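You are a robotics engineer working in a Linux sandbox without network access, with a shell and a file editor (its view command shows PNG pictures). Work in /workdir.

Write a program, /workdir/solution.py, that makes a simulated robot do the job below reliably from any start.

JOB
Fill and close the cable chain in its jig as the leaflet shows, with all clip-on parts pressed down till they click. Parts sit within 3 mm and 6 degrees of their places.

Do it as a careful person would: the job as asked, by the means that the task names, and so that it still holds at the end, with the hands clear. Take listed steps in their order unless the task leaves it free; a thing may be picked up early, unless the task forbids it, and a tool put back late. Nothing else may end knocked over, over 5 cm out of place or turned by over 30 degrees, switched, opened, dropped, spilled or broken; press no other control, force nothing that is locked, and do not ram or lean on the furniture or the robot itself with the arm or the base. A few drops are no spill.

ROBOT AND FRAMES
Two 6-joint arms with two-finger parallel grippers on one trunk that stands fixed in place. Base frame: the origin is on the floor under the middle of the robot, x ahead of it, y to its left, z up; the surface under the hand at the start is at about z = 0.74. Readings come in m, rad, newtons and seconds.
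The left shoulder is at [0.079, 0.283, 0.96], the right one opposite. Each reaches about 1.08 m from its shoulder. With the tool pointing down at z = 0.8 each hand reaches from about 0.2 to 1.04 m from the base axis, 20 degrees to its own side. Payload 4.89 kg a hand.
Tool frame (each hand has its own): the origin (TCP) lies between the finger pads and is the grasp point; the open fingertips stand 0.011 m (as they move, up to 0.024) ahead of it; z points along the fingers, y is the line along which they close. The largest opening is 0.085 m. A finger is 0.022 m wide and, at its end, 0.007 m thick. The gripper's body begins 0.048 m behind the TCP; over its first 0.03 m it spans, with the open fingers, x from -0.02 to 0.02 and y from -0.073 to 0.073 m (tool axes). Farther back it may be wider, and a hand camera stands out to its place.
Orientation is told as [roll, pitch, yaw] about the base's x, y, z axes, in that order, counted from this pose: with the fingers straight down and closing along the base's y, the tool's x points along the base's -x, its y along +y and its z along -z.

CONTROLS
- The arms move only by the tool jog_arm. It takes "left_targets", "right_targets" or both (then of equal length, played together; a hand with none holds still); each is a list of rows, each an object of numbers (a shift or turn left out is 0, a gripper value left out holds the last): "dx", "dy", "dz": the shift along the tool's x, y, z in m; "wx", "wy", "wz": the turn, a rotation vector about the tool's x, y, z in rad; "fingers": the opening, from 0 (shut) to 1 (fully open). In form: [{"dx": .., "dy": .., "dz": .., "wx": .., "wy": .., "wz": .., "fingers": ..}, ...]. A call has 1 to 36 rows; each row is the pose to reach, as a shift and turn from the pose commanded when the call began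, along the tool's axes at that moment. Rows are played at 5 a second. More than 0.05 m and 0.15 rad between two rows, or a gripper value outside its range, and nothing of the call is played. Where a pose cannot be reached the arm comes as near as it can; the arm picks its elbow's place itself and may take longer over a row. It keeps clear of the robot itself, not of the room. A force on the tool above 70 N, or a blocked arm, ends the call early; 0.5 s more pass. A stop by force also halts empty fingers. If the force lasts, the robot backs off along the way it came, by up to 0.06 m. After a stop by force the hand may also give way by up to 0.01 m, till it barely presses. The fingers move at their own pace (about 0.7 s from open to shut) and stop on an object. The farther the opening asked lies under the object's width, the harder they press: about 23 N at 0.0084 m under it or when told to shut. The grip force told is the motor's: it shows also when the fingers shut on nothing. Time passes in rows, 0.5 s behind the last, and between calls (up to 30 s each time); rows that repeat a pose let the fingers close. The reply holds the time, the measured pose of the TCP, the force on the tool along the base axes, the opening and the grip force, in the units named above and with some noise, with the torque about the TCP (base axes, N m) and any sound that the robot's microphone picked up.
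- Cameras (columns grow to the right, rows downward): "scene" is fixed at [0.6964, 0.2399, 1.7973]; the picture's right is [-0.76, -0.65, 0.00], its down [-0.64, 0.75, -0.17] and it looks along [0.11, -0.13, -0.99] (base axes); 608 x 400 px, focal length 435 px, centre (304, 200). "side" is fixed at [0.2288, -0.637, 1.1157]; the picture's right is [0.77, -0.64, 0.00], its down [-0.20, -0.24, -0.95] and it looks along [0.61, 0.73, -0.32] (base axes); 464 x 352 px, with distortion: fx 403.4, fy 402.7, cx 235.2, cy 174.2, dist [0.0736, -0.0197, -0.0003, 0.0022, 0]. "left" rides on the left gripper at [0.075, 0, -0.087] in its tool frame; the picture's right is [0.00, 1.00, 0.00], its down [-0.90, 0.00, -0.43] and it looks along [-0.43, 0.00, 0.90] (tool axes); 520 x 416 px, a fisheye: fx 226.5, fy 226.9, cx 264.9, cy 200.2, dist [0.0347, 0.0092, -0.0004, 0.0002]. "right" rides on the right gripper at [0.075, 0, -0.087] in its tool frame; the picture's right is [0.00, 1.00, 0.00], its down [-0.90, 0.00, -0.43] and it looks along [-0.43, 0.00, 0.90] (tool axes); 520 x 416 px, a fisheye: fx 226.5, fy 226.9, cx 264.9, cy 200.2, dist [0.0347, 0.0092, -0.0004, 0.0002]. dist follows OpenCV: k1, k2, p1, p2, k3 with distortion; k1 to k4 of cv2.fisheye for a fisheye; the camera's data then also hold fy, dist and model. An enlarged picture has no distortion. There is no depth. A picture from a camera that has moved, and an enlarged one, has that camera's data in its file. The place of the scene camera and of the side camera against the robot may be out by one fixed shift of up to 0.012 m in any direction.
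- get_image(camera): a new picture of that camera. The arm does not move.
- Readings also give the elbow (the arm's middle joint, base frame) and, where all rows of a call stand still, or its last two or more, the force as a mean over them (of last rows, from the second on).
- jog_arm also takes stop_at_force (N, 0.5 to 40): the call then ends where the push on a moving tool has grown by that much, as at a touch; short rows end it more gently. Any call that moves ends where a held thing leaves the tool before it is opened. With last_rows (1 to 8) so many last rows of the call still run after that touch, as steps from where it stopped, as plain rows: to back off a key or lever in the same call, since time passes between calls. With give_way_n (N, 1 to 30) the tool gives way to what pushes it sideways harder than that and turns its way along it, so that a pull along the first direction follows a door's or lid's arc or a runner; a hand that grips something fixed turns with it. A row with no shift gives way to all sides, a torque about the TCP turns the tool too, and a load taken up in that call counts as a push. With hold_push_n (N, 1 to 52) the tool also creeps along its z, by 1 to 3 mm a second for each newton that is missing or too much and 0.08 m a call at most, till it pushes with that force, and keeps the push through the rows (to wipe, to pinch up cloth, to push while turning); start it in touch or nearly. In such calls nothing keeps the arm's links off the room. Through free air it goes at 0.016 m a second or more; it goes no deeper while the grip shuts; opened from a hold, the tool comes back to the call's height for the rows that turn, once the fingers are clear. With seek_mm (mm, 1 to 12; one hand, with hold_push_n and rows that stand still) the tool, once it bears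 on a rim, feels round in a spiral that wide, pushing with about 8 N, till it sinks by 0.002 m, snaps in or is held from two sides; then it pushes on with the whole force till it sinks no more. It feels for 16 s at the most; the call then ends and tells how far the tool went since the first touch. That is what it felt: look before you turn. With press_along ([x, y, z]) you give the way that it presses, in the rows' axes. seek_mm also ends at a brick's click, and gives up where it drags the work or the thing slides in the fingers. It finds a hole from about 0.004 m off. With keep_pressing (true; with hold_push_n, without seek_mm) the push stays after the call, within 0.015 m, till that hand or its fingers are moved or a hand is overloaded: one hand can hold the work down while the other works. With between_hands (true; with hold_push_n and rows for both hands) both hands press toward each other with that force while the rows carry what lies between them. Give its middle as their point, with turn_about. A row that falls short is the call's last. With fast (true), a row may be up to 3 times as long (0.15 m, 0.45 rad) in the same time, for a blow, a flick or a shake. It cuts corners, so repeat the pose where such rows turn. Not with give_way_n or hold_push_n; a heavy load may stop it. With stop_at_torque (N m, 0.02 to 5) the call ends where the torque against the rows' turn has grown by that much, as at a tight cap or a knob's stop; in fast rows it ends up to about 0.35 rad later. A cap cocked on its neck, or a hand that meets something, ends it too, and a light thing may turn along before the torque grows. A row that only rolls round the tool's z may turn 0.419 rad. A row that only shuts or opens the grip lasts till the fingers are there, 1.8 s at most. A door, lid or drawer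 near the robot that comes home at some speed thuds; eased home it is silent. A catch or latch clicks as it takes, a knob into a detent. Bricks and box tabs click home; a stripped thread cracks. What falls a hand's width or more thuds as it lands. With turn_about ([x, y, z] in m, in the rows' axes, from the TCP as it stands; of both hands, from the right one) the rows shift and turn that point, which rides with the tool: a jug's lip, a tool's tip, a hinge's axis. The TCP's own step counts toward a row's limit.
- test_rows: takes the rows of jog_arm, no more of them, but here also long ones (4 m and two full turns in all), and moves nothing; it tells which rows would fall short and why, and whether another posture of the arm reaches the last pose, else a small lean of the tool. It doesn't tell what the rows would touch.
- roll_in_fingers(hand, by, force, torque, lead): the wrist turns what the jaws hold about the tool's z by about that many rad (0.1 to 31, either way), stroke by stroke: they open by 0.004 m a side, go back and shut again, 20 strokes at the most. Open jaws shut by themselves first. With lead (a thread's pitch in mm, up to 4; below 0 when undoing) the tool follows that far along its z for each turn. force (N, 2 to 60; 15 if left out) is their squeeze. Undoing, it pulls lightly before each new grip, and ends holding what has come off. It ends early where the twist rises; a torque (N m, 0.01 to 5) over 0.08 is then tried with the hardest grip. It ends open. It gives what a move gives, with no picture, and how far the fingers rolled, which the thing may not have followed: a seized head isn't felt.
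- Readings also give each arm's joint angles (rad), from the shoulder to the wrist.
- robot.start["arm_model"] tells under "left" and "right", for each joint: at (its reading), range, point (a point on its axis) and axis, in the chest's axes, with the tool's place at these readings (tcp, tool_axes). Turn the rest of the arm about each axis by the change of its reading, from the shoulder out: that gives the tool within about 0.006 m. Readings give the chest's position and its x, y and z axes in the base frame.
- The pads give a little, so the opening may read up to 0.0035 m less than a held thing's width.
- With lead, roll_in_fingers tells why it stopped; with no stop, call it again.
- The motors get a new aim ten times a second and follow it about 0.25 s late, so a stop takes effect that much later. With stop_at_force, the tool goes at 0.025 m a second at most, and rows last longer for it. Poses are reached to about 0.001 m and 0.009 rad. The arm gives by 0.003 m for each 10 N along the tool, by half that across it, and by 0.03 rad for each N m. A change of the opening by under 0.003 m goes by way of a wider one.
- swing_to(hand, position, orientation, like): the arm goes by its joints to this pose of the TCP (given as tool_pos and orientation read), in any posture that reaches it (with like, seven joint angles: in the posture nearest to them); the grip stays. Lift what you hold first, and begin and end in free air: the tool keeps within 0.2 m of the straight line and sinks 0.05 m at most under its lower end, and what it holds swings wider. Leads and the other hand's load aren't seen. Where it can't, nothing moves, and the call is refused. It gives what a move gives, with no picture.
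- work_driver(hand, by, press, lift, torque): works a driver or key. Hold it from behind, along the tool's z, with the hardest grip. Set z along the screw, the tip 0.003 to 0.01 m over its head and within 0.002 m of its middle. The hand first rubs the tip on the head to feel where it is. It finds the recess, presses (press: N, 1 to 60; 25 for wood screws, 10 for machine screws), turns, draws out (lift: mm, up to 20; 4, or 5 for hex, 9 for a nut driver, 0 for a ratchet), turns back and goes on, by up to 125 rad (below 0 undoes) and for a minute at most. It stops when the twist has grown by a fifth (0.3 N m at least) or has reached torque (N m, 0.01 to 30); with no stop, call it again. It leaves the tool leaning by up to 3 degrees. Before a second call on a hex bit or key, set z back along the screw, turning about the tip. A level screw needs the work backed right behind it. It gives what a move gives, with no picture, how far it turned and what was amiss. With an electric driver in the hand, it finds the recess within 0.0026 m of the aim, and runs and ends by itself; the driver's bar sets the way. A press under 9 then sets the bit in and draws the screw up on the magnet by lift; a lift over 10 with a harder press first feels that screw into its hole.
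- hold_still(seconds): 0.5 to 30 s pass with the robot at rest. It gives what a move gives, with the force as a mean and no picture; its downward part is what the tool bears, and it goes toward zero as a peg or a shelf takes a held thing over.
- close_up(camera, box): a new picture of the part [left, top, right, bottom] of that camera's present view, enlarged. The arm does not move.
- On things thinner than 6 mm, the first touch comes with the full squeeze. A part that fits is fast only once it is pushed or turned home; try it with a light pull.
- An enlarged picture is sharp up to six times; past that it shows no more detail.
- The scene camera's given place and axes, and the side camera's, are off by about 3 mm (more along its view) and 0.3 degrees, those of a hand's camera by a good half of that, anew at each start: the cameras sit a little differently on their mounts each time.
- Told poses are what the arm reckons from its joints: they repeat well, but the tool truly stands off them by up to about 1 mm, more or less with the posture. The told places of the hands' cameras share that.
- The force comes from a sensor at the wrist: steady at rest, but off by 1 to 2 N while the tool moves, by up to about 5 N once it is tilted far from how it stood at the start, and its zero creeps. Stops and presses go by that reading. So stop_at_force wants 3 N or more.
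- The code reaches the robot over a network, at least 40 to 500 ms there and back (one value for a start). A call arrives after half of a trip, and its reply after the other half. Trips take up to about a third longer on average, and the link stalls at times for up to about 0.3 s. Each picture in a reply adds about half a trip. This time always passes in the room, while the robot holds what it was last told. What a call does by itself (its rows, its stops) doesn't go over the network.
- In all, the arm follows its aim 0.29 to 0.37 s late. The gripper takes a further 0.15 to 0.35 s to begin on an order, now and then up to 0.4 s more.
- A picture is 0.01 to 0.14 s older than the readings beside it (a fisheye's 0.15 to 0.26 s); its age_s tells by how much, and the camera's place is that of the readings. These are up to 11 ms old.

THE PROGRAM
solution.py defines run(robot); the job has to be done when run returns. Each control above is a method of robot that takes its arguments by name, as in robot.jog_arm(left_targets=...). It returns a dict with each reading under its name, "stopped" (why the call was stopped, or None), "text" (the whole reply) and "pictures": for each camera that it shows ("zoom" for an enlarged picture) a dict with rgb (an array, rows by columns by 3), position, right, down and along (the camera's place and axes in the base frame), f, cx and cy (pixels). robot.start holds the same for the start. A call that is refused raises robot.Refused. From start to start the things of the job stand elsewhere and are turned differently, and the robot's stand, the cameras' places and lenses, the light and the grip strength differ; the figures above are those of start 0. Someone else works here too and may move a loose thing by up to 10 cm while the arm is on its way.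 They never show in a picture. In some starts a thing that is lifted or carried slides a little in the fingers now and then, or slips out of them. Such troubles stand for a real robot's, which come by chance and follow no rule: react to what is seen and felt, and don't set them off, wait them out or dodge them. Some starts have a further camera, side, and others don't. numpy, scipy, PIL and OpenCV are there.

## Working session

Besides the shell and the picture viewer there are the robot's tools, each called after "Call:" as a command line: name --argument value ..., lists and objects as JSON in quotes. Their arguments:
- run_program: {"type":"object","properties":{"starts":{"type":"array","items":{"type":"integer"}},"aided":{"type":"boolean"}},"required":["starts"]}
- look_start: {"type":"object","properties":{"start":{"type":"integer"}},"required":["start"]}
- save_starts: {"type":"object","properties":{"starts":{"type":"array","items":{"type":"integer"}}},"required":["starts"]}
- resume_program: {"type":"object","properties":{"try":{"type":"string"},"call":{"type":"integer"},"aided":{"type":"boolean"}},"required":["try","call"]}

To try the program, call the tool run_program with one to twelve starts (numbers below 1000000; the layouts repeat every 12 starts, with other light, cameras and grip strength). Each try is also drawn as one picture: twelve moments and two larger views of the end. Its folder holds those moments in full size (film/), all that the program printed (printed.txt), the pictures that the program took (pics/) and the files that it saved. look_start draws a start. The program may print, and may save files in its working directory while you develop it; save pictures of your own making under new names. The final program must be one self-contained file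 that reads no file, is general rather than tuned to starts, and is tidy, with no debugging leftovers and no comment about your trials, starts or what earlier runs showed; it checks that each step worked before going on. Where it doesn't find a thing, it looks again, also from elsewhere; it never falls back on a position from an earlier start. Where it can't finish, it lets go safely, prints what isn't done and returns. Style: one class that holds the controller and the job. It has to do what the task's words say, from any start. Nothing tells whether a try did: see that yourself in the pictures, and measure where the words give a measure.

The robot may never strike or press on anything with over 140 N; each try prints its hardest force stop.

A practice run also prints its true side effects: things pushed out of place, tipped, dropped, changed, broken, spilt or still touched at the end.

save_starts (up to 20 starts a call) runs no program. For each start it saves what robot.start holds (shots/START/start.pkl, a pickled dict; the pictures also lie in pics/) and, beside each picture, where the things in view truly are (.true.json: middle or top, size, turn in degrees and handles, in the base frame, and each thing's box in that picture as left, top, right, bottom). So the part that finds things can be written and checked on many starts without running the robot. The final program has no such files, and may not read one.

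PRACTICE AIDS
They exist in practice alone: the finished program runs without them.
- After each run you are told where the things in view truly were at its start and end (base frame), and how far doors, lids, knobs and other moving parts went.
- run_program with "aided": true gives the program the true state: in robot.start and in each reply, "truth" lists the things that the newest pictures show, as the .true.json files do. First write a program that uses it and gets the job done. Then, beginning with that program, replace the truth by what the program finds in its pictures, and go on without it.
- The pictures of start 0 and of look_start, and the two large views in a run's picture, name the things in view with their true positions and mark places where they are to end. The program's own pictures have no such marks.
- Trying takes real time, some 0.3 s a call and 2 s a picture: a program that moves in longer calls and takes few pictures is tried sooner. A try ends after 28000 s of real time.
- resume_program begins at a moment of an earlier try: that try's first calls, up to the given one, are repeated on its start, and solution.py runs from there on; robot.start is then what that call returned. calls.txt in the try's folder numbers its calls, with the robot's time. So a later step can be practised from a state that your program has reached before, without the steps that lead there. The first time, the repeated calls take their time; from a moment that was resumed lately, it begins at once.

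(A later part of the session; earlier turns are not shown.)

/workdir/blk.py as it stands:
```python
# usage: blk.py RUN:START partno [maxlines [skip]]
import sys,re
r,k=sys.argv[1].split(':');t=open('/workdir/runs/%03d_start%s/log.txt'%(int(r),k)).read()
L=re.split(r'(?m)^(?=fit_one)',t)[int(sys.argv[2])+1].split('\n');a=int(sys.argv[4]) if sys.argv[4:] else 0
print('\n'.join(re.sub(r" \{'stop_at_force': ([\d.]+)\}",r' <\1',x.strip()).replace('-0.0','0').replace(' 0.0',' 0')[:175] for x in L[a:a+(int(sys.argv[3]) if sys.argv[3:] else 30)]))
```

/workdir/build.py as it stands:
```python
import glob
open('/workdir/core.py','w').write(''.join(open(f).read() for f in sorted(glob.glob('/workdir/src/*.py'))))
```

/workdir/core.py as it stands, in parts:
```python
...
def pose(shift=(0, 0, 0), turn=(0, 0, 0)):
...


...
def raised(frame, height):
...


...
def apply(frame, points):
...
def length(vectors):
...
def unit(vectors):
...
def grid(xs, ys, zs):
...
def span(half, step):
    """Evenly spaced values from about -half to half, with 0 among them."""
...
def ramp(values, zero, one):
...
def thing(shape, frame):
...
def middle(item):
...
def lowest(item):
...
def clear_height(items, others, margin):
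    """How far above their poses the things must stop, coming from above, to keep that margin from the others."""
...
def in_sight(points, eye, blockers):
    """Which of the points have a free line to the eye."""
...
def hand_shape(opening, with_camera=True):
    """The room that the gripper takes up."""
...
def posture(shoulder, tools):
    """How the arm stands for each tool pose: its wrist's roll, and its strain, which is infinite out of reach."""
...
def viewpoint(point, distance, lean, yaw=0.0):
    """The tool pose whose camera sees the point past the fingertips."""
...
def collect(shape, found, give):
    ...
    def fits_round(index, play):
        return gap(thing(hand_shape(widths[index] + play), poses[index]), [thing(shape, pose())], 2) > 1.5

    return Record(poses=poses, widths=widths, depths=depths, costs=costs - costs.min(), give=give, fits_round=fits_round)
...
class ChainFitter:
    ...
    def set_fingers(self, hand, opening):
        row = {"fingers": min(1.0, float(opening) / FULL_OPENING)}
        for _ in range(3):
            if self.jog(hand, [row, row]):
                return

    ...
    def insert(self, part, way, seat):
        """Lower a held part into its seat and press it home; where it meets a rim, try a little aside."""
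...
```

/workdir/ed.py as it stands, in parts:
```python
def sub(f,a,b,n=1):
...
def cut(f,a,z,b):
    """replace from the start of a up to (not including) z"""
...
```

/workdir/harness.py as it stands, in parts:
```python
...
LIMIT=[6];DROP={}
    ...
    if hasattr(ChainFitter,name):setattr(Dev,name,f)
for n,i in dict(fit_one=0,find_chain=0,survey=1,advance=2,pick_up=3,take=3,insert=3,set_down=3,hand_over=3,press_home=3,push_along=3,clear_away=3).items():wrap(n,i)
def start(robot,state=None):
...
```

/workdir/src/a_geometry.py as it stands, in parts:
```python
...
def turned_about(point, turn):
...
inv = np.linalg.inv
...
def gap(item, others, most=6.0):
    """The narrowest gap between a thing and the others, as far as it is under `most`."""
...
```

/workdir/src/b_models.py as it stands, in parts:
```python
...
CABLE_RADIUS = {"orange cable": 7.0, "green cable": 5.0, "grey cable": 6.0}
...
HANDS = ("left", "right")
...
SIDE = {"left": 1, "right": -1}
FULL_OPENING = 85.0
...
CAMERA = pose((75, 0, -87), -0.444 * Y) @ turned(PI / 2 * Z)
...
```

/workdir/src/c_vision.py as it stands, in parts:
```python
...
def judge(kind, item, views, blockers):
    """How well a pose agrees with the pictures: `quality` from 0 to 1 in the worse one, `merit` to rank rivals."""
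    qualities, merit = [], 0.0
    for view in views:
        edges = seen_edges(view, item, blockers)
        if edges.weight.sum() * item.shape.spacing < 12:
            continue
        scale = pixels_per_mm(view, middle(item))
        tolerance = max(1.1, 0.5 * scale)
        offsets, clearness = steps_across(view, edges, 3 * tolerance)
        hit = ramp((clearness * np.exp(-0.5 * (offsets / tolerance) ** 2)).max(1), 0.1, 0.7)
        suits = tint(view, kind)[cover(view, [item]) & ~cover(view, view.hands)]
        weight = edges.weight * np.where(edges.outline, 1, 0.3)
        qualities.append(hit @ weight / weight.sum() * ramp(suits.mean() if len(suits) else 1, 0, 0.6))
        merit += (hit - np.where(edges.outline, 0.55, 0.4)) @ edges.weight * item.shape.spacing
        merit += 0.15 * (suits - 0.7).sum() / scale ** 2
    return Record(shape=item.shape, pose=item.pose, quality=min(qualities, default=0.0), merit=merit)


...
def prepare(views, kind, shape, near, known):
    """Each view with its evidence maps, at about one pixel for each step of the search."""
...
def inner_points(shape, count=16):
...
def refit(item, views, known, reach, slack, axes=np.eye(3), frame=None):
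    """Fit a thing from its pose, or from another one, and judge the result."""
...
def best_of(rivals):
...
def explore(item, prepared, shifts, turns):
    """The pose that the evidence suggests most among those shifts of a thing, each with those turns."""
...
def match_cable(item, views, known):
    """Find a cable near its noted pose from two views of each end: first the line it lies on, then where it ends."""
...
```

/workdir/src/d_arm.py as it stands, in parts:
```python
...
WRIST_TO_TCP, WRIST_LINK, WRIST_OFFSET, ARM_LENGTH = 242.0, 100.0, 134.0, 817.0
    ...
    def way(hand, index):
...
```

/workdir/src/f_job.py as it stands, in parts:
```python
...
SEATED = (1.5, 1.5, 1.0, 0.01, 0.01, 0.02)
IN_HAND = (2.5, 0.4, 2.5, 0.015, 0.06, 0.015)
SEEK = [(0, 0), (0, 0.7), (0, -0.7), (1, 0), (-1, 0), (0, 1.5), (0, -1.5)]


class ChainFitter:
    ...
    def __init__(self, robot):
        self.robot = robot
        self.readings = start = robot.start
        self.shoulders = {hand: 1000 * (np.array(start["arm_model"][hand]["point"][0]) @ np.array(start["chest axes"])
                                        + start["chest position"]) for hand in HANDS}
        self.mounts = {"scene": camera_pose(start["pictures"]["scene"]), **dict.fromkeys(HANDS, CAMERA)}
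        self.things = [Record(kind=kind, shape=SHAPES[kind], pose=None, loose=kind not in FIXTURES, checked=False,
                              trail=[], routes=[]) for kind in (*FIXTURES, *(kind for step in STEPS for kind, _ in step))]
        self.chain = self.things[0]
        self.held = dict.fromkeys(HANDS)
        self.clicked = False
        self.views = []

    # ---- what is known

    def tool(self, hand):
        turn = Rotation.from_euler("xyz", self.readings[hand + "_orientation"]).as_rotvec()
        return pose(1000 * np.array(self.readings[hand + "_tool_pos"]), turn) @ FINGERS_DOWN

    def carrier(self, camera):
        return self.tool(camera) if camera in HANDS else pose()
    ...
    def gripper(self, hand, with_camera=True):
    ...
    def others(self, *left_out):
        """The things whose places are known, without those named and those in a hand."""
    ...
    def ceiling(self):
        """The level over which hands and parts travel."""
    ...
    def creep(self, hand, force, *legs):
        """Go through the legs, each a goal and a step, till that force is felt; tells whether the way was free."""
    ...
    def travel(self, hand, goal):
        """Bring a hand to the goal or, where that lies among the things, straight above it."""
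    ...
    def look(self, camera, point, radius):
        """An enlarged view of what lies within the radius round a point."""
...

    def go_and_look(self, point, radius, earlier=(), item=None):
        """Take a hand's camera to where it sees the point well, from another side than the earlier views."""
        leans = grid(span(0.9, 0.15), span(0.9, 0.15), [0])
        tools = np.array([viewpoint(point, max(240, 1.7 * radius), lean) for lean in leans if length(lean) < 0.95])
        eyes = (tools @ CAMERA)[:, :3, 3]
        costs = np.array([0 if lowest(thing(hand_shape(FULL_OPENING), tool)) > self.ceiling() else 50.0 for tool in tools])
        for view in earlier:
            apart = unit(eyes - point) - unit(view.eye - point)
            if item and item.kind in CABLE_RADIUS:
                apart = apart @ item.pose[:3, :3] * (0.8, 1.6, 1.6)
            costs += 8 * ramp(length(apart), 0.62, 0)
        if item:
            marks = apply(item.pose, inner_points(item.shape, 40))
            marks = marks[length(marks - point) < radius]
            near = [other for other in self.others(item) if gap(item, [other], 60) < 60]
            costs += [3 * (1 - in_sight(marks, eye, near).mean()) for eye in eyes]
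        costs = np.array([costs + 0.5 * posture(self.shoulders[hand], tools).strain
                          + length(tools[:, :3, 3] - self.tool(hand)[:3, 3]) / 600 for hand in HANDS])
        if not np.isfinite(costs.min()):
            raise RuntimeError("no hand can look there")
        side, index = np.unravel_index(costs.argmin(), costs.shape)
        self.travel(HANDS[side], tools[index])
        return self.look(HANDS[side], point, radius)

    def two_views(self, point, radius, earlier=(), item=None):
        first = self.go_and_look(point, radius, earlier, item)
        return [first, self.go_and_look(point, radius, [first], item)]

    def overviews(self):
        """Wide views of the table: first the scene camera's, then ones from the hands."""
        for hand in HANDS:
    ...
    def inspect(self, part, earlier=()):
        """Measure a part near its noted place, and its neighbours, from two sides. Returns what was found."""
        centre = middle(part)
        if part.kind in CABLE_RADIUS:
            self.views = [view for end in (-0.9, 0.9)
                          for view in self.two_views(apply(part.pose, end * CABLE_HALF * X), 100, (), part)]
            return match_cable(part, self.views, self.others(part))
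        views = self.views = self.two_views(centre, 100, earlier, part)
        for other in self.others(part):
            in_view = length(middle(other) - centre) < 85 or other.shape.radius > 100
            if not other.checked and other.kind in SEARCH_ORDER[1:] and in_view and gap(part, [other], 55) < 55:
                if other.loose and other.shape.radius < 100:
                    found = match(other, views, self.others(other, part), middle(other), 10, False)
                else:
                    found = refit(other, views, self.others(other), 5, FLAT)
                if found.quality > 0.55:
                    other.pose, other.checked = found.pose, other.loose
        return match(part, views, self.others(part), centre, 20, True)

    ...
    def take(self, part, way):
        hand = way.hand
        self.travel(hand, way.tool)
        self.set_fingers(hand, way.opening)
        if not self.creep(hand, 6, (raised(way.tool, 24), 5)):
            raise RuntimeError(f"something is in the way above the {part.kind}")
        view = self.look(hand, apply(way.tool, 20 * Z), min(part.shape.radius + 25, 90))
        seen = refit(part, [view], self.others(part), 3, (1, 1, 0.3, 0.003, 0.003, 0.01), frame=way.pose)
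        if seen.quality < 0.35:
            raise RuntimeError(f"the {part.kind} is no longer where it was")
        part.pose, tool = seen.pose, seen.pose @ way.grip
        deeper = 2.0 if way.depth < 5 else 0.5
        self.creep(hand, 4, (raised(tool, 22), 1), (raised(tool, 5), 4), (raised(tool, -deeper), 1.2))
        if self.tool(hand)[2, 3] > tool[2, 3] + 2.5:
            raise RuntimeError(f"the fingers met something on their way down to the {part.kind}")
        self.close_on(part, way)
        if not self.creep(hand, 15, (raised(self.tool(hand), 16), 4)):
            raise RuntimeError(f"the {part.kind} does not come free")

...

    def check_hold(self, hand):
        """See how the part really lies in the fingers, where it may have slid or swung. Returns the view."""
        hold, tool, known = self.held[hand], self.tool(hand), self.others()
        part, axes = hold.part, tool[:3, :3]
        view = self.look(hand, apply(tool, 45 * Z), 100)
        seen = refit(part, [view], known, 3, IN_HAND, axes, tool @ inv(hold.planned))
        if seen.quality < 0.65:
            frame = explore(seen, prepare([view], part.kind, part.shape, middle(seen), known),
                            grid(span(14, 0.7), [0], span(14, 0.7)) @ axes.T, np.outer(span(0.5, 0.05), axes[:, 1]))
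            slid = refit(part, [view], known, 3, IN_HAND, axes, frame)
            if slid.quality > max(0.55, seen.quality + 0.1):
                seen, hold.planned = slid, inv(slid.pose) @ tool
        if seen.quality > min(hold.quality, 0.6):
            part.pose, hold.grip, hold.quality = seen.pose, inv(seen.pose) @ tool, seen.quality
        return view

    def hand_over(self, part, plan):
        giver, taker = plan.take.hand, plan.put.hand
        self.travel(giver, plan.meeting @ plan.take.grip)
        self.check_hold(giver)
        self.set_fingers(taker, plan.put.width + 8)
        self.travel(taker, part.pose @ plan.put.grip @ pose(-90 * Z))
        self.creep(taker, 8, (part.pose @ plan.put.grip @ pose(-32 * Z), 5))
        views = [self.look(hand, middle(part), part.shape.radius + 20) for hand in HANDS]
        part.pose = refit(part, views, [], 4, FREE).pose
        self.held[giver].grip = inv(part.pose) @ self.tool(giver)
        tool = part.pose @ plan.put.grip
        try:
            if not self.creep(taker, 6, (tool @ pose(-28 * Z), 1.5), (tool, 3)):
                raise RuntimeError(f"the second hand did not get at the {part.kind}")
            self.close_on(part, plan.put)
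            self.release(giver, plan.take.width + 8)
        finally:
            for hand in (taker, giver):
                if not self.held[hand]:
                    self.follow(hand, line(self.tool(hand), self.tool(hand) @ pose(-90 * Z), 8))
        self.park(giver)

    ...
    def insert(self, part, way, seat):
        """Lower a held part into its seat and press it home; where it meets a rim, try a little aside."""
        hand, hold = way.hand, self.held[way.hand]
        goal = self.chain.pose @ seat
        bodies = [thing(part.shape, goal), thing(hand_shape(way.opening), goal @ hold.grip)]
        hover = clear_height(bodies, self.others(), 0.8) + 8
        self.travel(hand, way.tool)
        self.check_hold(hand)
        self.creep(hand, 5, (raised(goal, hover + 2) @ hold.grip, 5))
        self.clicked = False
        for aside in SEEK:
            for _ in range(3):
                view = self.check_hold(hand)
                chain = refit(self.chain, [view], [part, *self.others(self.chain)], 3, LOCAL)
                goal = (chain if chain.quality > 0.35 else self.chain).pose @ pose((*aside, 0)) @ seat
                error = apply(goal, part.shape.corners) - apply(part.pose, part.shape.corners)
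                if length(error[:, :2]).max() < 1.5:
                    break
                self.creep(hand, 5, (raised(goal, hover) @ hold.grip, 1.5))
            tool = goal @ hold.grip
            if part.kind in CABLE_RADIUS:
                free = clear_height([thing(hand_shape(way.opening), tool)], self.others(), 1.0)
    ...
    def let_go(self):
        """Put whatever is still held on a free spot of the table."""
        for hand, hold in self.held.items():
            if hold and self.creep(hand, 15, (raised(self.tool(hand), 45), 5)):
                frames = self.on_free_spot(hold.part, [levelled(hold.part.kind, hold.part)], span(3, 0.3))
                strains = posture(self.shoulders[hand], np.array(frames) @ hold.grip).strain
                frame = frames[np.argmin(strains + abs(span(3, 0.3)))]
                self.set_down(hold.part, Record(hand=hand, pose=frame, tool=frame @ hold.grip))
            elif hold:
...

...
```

View /workdir/pics/a.png

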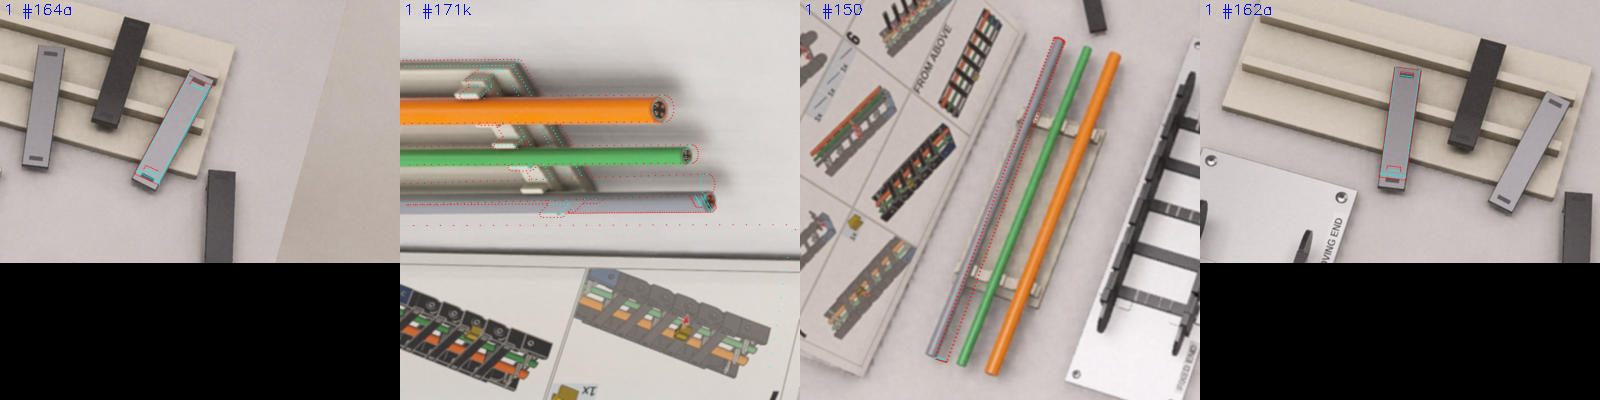

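```bash
cd /workdir && python - <<'E'
from ed import *
sub('f','''            return match_cable(part, self.views, self.others(part))''','''            return match_cable(part, self.views, [other for other in self.others(part) if not other.loose])''')
# sheen: colour counts in the view where it suits best
sub('c','''    """How well a pose agrees with the pictures: `quality` from 0 to 1 in the worse one, `merit` to rank rivals."""
    qualities, merit = [], 0.0''','''    """How well a pose agrees with the pictures: `quality` from 0 to 1, `merit` to rank rivals.

    The edges must fit in every view; the colour, which a sheen can hide, in one.
    """
    qualities, colour, merit = [], 0.0, 0.0''')
sub('c','''        qualities.append(hit @ weight / weight.sum() * ramp(suits.mean() if len(suits) else 1, 0, 0.6))
''','''        qualities.append(hit @ weight / weight.sum())
        colour = max(colour, ramp(suits.mean() if len(suits) else 1, 0, 0.6))
''')
sub('c','quality=min(qualities, default=0.0), merit','quality=colour * min(qualities, default=0.0), merit')

cut('f','''    def go_and_look(''','''    def two_views(''','''    def go_and_look(self, point, radius, earlier=(), item=None):
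        """Take a free hand's camera to where it sees the point well, from another side than the earlier views."""
        free = [hand for hand in HANDS if not self.held[hand]]
        busy = [self.gripper(hand) for hand in HANDS if self.held[hand]]
        leans = [lean for lean in grid(span(0.9, 0.15), span(0.9, 0.15), [0]) if length(lean) < 0.95]
        tools = np.array([viewpoint(point, max(380 if busy else 240, 1.7 * radius), lean) for lean in leans])
        eyes, bodies = (tools @ CAMERA)[:, :3, 3], [thing(hand_shape(FULL_OPENING), tool) for tool in tools]
        costs = np.array([0 if lowest(body) > self.ceiling() else 50.0 for body in bodies])
        for view in earlier:
            apart = unit(eyes - point) - unit(view.eye - point)
            if item and item.kind in CABLE_RADIUS:
                apart = apart @ item.pose[:3, :3] * (0.8, 1.6, 1.6)
            costs += 8 * ramp(length(apart), 0.62, 0)
        if item:
            marks = apply(item.pose, inner_points(item.shape, 40))
            marks = marks[length(marks - point) < radius]
            near = busy + [other for other in self.others(item) if gap(item, [other], 60) < 60]
            costs += [3 * (1 - in_sight(marks, eye, near).mean()) for eye in eyes]
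        for holder in busy:
            beside = SIDE[free[0]] * ((tools - holder.pose) @ pose(-WRIST_TO_TCP * Z))[:, 1, 3] > 260
            costs += np.where(beside & [gap(body, busy, 70) >= 70 for body in bodies], 0, np.inf)
        costs = np.array([costs + 0.5 * posture(self.shoulders[hand], tools).strain
                          + length(tools[:, :3, 3] - self.tool(hand)[:3, 3]) / 600 for hand in free])
        if not np.isfinite(costs.min()):
            raise RuntimeError("no hand can look there")
        side, index = np.unravel_index(costs.argmin(), costs.shape)
        self.travel(free[side], tools[index])
        return self.look(free[side], point, radius)

''')
cut('f','''    def check_hold(''','''    def hand_over(''','''    def check_hold(self, hand):
        """Refine how the part lies in the fingers with the hand's own camera. Returns the view and how well it fits."""
        hold, tool = self.held[hand], self.tool(hand)
        view = self.look(hand, apply(tool, 45 * Z), 100)
        seen = refit(hold.part, [view], self.others(), 3, IN_HAND, tool[:3, :3], tool @ inv(hold.planned))
        if seen.quality > min(hold.quality, 0.6):
            hold.part.pose, hold.grip, hold.quality = seen.pose, inv(seen.pose) @ tool, seen.quality
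        return view, seen.quality

    def review_hold(self, hand, own_view):
        """Let the other hand look, too, whether the part has slid or swung between the pads."""
        hold, tool, known = self.held[hand], self.tool(hand), self.others()
        part, axes = hold.part, tool[:3, :3]
        views = [own_view, self.go_and_look(middle(part), min(part.shape.radius + 45, 120), [own_view], part)]
        prepared = prepare(views, part.kind, part.shape, middle(part), known)
        shifts = grid([0] if part.kind in CABLE_RADIUS else span(18, 0.7), [0], span(18, 0.7)) @ axes.T
        frames = [explore(part, prepared, shifts, np.outer(swings, axes[:, 1])) for swings in np.split(span(0.65, 0.05), 9)]
        unmoved = refit(part, views, known, 3, SLID, axes)
        slid = best_of(refit(part, views, known, 3, SLID, axes, frame) for frame in frames)
        seen = slid if slid.merit > unmoved.merit + 0.3 * part.shape.radius else unmoved
        if seen.merit > 0:
            part.pose, hold.quality = seen.pose, 0.6
            hold.grip = hold.planned = inv(seen.pose) @ tool

    def carry(self, hand, goal, in_doubt=False):
        """Bring the held part to the goal, or above it, and make sure how it lies in the fingers."""
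        self.travel(hand, goal @ self.held[hand].grip)
        view, quality = self.check_hold(hand)
        if in_doubt or quality < 0.55:
            self.review_hold(hand, view)
            if not np.isfinite(posture(self.shoulders[hand], goal @ self.held[hand].grip).strain):
                raise RuntimeError(f"the {self.held[hand].part.kind} has swung too far in the fingers")
            self.travel(hand, goal @ self.held[hand].grip)

''')
sub('f','''        self.travel(giver, plan.meeting @ plan.take.grip)
        self.check_hold(giver)
''','''        self.carry(giver, plan.meeting)
''')
sub('f','''        self.travel(hand, way.tool)
        self.check_hold(hand)
        tool = way.pose''','''        self.carry(hand, way.pose)
        tool = way.pose''')
sub('f','''Record(hand=hand, pose=frame, tool=frame @ hold.grip)''','''Record(hand=hand, pose=frame)''')
cut('f','''        bodies = [thing(part.shape, goal), thing(hand''','''                chain = refit(self.chain, [view], [part''','''        self.clicked = False
        for attempt, aside in enumerate(SEEK):
            if not any(aside):
                self.carry(hand, goal, in_doubt=attempt > 0)
                bodies = [thing(part.shape, goal), thing(hand_shape(way.opening), goal @ hold.grip)]
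                hover = clear_height(bodies, self.others(), 0.8) + 8
                self.creep(hand, 5, (raised(goal, hover + 12) @ hold.grip, 5), (raised(goal, hover + 2) @ hold.grip, 2))
            for _ in range(0 if self.clicked else 3):
                view, _ = self.check_hold(hand)
''')
sub('f','SEEK = [(0, 0), (0, 0.7)','SEEK = [(0, 0), (0, 0), (0, 0.7)')
sub('f','''IN_HAND = (2.5, 0.4, 2.5, 0.015, 0.06, 0.015)
''','''IN_HAND = (2.5, 0.4, 2.5, 0.015, 0.06, 0.015)
SLID = (5, 0.6, 5, 0.015, 0.15, 0.015)
''')
E
sed -n '/def insert/,/def poke/p' src/f_job.py; python blk.py 14:10 6 | cut -c1-170 | head -30;  python blk.py 14:1 1 | cut -c1-170 | grep -A14 "pass to"
```

```text
    def insert(self, part, way, seat):
        """Lower a held part into its seat and press it home; where it meets a rim, try a little aside."""
        hand, hold = way.hand, self.held[way.hand]
        goal = self.chain.pose @ seat
        self.clicked = False
        for attempt, aside in enumerate(SEEK):
            if not any(aside):
                self.carry(hand, goal, in_doubt=attempt > 0)
                bodies = [thing(part.shape, goal), thing(hand_shape(way.opening), goal @ hold.grip)]
                hover = clear_height(bodies, self.others(), 0.8) + 8
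                self.creep(hand, 5, (raised(goal, hover + 12) @ hold.grip, 5), (raised(goal, hover + 2) @ hold.grip, 2))
            for _ in range(0 if self.clicked else 3):
                view, _ = self.check_hold(hand)
                chain = refit(self.chain, [view], [part, *self.others(self.chain)], 3, LOCAL)
                goal = (chain if chain.quality > 0.35 else self.chain).pose @ pose((*aside, 0)) @ seat
                error = apply(goal, part.shape.corners) - apply(part.pose, part.shape.corners)
                if length(error[:, :2]).max() < 1.5:
                    break
                self.creep(hand, 5, (raised(goal, hover) @ hold.grip, 1.5))
            tool = goal @ hold.grip
            if part.kind in CABLE_RADIUS:
                free = clear_height([thing(hand_shape(way.opening), tool)], self.others(), 1.0)
                self.creep(hand, 4, (raised(tool, hover - 3), 1), (raised(tool, free), 2))
                if part.pose[2, 3] < goal[2, 3] + free + 3:
                    return
            else:
                self.creep(hand, 5, (raised(tool, hover - 3), 1), (raised(tool, -8), 1.3))
                if not self.clicked and self.tool(hand)[2, 3] < tool[2, 3] + 3.5:
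                    self.creep(hand, 12, (raised(self.tool(hand), -12), 1))
                if self.clicked or self.tool(hand)[2, 3] < tool[2, 3] + 2.0:
                    return
            self.creep(hand, 20, (raised(tool, hover + 2), 4))
        raise RuntimeError(f"the {part.kind} does not go into its seat")

    def poke(self, part, tools, direction, depth, force):
fit_one black bracket  c166 t369 real311 cpu42 MB204
advance black bracket  c166
refit#230 tray q0.21 m1385 [800.0 399.0 740.0][0 0 0] moved [-0.2 0.1 0][0 0 0]
match#231 black bracket q0.83 m672 [781.0 551.1 740.1][0 0 -26.2] 2s ERR [0.0 -0.9 0.3] yaw 154.0 tilt 0
pick_up black bracket seat 1.1 c170
take black bracket left cost 0+0.9 w4.0/16.0 tilt 0 tip[27.5 -43.5 20.3] c170
refit#232 black bracket q0.83 m237 [781.2 551.2 740.2][0.1 0 -26.1] moved [0.2 0.1 0.1][0.1 0 0.1] ERR [0.2 -0.9 0.5] yaw 154.0 tilt 0
shut w4.0 F[0.0 0.4 0.2]
insert black bracket left cost 0.1+0.9 w4.0/9.0 tilt 0 tip[27.5 -43.5 20.3]  c177
refit#233 black bracket q0.34 m-14 [869.6 254.9 819.6][-0.9 -3.0 89.8] moved [-0.8 0.3 1.0][0.7 -3.2 0.1] ERR [-0.7 -4.0 13.8] yaw -90.0 tilt 20
refit#234 black bracket q0.72 m215 [870.5 262.5 812.5][-1.6 -22.0 89.5] moved [-1.0 -0.6 3.5][0.6 -1.8 0.7] ERR [-0.1 -2.4 5.4] yaw -90.0 tilt 20
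refit#235 black bracket q0.85 m307 [868.9 252.5 792.1][1.8 2.3 90.4] moved [-2.1 0.4 5.1][-1.6 2.3 -0.8] ERR [-0.5 0.3 0.3] yaw -89.0 tilt 3
refit#236 chain q0.93 m497 [868.9 99.9 748.9][-0.3 0.3 -90.1] moved [-0.6 0.3 0.7][0.3 0.3 0]
c183 left [913.1 287.8 797.6][0 19.9 90.0] F[-0.1 0.2 0.8] w4.0 <5 heard: snap FORCE
ended at [0.1 0.4 1.2][0.3 0 -0.2] clicked True
refit#237 chain q0.90 m548 [868.5 99.6 748.9][-0.3 0.2 -90.4] moved [-1.0 0.1 0.7][0.2 0.3 -0.3]
refit#238 black bracket q0.87 m316 [869.2 253.1 748.5][0.1 -0.1 89.7] moved [-0.5 0 0.4][0.2 0.2 -0.2] ERR [-0.7 0 -0.2] yaw -90.0 tilt 0
MISFIT black bracket [0.0 -0.3 -0.9] 0.2
```

```bash
cd /workdir && python - <<'E'
from ed import *
sub('f','range(0 if self.clicked else 3)','range(3)')
cut('f','''        shifts = grid([0] if part.kind in CABLE_RADIUS else span(18''','''        unmoved = ''','''        shifts = grid([0] if part.kind in CABLE_RADIUS else span(15, 0.7), [0], span(15, 0.7)) @ axes.T
        swung = [turned_about(apply(tool, 15 * Z), swing * axes[:, 1]) @ part.pose for swing in span(0.6, 0.15)]
        frames = [explore(thing(part.shape, frame), prepared, shifts, np.outer(span(0.05, 0.05), axes[:, 1]))
                  for frame in swung]
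''')
sub('f','''            self.review_hold(hand, view)
''','''            with suppress(RuntimeError):
                self.review_hold(hand, view)
''')
E
python build.py; grep -m1 -B8 -A14 "pass to seat" runs/014_start1/log.txt | cut -c1-170; grep -n "def span" -A5 src/a_geometry.py
```

```text
      c122 right [858.3 -66.8 798.1][-0.4 -18.4 89.2] F[0.3 -0.2 0.7] w3.2 {'stop_at_force': 5} FORCE
Trying again: the separator does not go into its seat.
   set_down separator  c124
      refit#222 separator q0.61 m9 [670.1 -10.2 819.4][-0.5 -0.6 90.0] moved [0.7 -0.1 0.4][-0.0 -0.2 -0.3] ERR [-0.0 5.6 16.9] yaw -90.0 tilt 19
      refit#223 separator q0.73 m14 [670.1 -20.7 805.2][-0.4 25.1 89.7] moved [0.2 0.0 0.7][0.1 -0.1 -0.0] ERR [0.0 2.7 1.1] yaw -90.0 tilt 19
      c127 right [669.3 -34.3 782.7][0.2 -43.9 89.2] F[1.1 -0.5 0.6] w3.2 {'stop_at_force': 3.5} FORCE
  advance separator  c129
      match#224 separator q0.83 m94 [669.4 -8.1 751.1][-119.0 90.0 150.3] 1s ERR [-0.8 -0.6 0.1] yaw 89.0 tilt 92
   pick_up separator pass to seat 5.5 c133
   take separator left cost 0.2+0.3 w3.2/15.2 tilt 0 tip[-6.0 0.0 1.5] c133
      refit#225 separator q0.93 m55 [669.5 -8.7 751.1][154.8 -90.0 -65.6] moved [0.1 -0.6 -0.0][0.0 0.0 -0.1] ERR [-0.7 -1.2 0.1] yaw 89.0 tilt 92
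      shut w8.0 F[0.7 -0.1 -0.7]
Trying again: the fingers did not close on the separator as they should.
  advance separator  c141
      match#226 separator q0.83 m102 [670.5 -8.7 751.5][-177.5 -87.5 -93.8] 1s ERR [0.1 -0.2 -0.3] yaw 89.0 tilt 92
   pick_up separator seat 7.0 c145
   take separator right cost 2.3+0.4 w3.2/15.2 tilt 62 tip[-2.9 0.0 28.2] c145
      refit#227 separator q0.96 m60 [670.2 -8.3 751.5][177.7 87.5 86.4] moved [-0.3 0.4 0.0][-0.0 0.0 0.1] ERR [-0.2 0.2 -0.3] yaw 89.0 tilt 92
      shut w3.2 F[1.7 -1.0 0.2]
   insert separator right cost 1.6+0.4 w3.2/8.2 tilt 30 tip[-2.9 0.0 28.2]  c153
      refit#228 separator q0.86 m30 [857.0 -50.0 818.9][0.4 0.4 89.8] moved [-0.2 0.1 0.4][-0.0 0.3 0.2] ERR [-0.8 0.1 0.4] yaw 90.0 tilt 1
      refit#229 separator q0.77 m18 [857.2 -50.6 761.5][0.0 -0.4 89.9] moved [0.2 0.0 -0.6][-0.1 0.1 0.1] ERR [0.2 -0.7 1.0] yaw 90.0 tilt 0
      refit#230 chain q0.87 m203 [869.4 -151.0 748.8][0.0 -0.1 -90.3] moved [-0.4 -0.9 0.3][-0.1 0.0 -0.3] 
69:def span(half, step):
70-    """Evenly spaced values from about -half to half, with 0 among them."""
71-    count = int(half / step + 1e-6)
72-    return np.arange(-count, count + 1) * step
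73-
74-
```

```bash
cd /workdir && python - <<'E'
from ed import *
sub('d','''        return gap(thing(hand_shape(widths[index] + play), poses[index]), [thing(shape, pose())], 2) > 1.5
''','''        return all(gap(thing(hand_shape(widths[index] + wider), poses[index]), [thing(shape, pose())], 2) > room
                   for wider, room in ((1, 0.1), (play, 1.5)))
''')
sub('harness.py',"hand_over=3,","hand_over=3,review_hold=3,")
E
python build.py; python tumble.py 2 all 14:3 | cut -c1-170
cat > solution.py <<'E'
import sys; sys.path.insert(0,'/workdir')
import harness
harness.DROP.update(separator=.5,bracket=1,comb=1,cable=.5,crossbar=.4,marker=1)
harness.LIMIT[0]=8
from harness import run
E
```

```text
14:3 separ 2 [-234.6 -71.8 -5.2] pass to seat HO 7.1 l c1.0+0.8 w22 t5 tip[0.0 2.0 8.0] | r c0.1+0.1 w3 t0 tip[-0.5 0.0 28.5] 8s
14:3 separ 2 [-243.9 -75.0 -5.2] pass to seat HO 8.2 l c2.1+0.8 w22 t5 tip[0.0 2.0 8.0] | r c0.1+0.1 w3 t0 tip[-0.5 0.0 28.5] 7s
14:3 separ 2 [-132.8 -11.1 2.8] fetch -> 19.7 l c1.4+3.1 w26 t0 tip[-5.7 -0.6 34.1] | l c0.2+3.1 w26 t0 tip[-5.7 -0.6 34.1] 8s
14:3 separ 2 [-140.4 6.8 2.8] fetch -> 18.4 l c1.1+2.2 w25 t0 tip[-0.8 -0.9 21.7] | l c0.1+2.2 w25 t0 tip[-0.8 -0.9 21.7] 8s
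14:3 black 1 [-69.0 -119.8 10.1] pass to seat HO 9.2 r c0.1+1.0 w4 t15 tip[-18.6 43.5 9.7] | l c1.3+1.0 w4 t45 tip[22.3 43.5 18.4] 7s
14:3 black 2 [-141.1 -161.5 37.3] pass to seat HO 7.5 r c0.3+0.8 w4 t15 tip[31.8 -9.0 2.0] | l c0.3+0.9 w4 t15 tip[24.9 -43.5 20.3] 5s
14:3 black 3 [-22.4 -120.7 19.8] pass to seat HO 6.0 r c0.0+0.0 w4 t0 tip[20.0 0.0 2.0] | l c0.1+0.9 w4 t0 tip[27.5 43.5 20.3] 3s
14:3 black 4 [-65.2 -132.2 37.3] pass to seat HO 7.1 r c0.7+0.4 w4 t30 tip[25.9 10.5 2.0] | l c0.1+1.0 w4 t0 tip[27.5 43.5 23.3] 6s
14:3 black 5 [-78.8 -157.8 19.8] seat -> 5.1 l c2.2+1.0 w4 t45 tip[22.3 -43.5 18.4] | l c1.3+1.0 w4 t45 tip[22.3 -43.5 18.4] 3s
14:3 comb 3 [-253.3 31.0 -5.7] seat -> 7.4 l c2.1+1.5 w36 t30 tip[1.9 0.0 17.1] | l c2.6+1.5 w36 t60 tip[1.9 0.0 17.1] 5s
14:3 comb 3 [-257.9 77.9 -5.7] pass to seat HO 9.9 l c1.1+1.6 w10 t0 tip[0.5 -13.0 16.0] | r c0.0+0.6 w5 t0 tip[0.0 19.5 29.0] 5s
14:3 comb 3 [-285.4 1.3 2.3] pass to seat HO 9.2 l c0.5+1.6 w10 t0 tip[-0.5 -13.0 16.0] | r c0.0+0.6 w5 t0 tip[0.0 19.5 29.0] 8s
14:3 comb 3 [-313.4 87.3 2.2] pass to seat HO 13.5 l c2.2+4.4 w10 t30 tip[3.6 -13.0 4.2] | r c0.3+0.4 w5 t15 tip[0.0 6.8 29.2] 5s
14:3 cross 1 [456.3 -8.6 -2.1] pass to seat HO 11.9 r c2.0+2.3 w20 t45 tip[0.0 0.6 4.0] | l c0.9+0.7 w20 t30 tip[0.0 24.2 7.2] 6s
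14:3 cross 2 [489.3 -36.0 37.3] seat -> 4.4 r c2.2+0.5 w20 t60 tip[0.0 -10.0 2.4] | r c1.1+0.5 w20 t30 tip[0.0 -10.0 2.4] 0s
14:3 cross 3 [165.7 -92.0 1.7] pass to seat HO 6.3 r c0.1+0.4 w5 t0 tip[1.5 -20.0 9.5] | l c0.3+0.5 w20 t15 tip[0.0 15.1 3.4] 5s
14:3 marke 1 [-199.0 -29.6 9.3] pass to seat HO 11.0 l c1.4+1.1 w15 t15 tip[-13.5 0.0 7.4] | r c1.3+0.3 w15 t45 tip[9.4 0.0 16.6] 11s
14:3 marke 2 [-50.3 -113.3 -0.5] pass to seat HO 8.2 l c0.3+0.7 w22 t0 tip[0.0 -3.5 1.5] | r c0.2+0.2 w15 t15 tip[-3.6 0.0 13.3] 6s
14:3 marke 3 [-238.5 17.5 2.8] seat -> 5.0 r c1.3+0.5 w15 t30 tip[0.8 0.0 18.0] | r c2.1+0.5 w15 t60 tip[0.8 0.0 18.0] 1s
```

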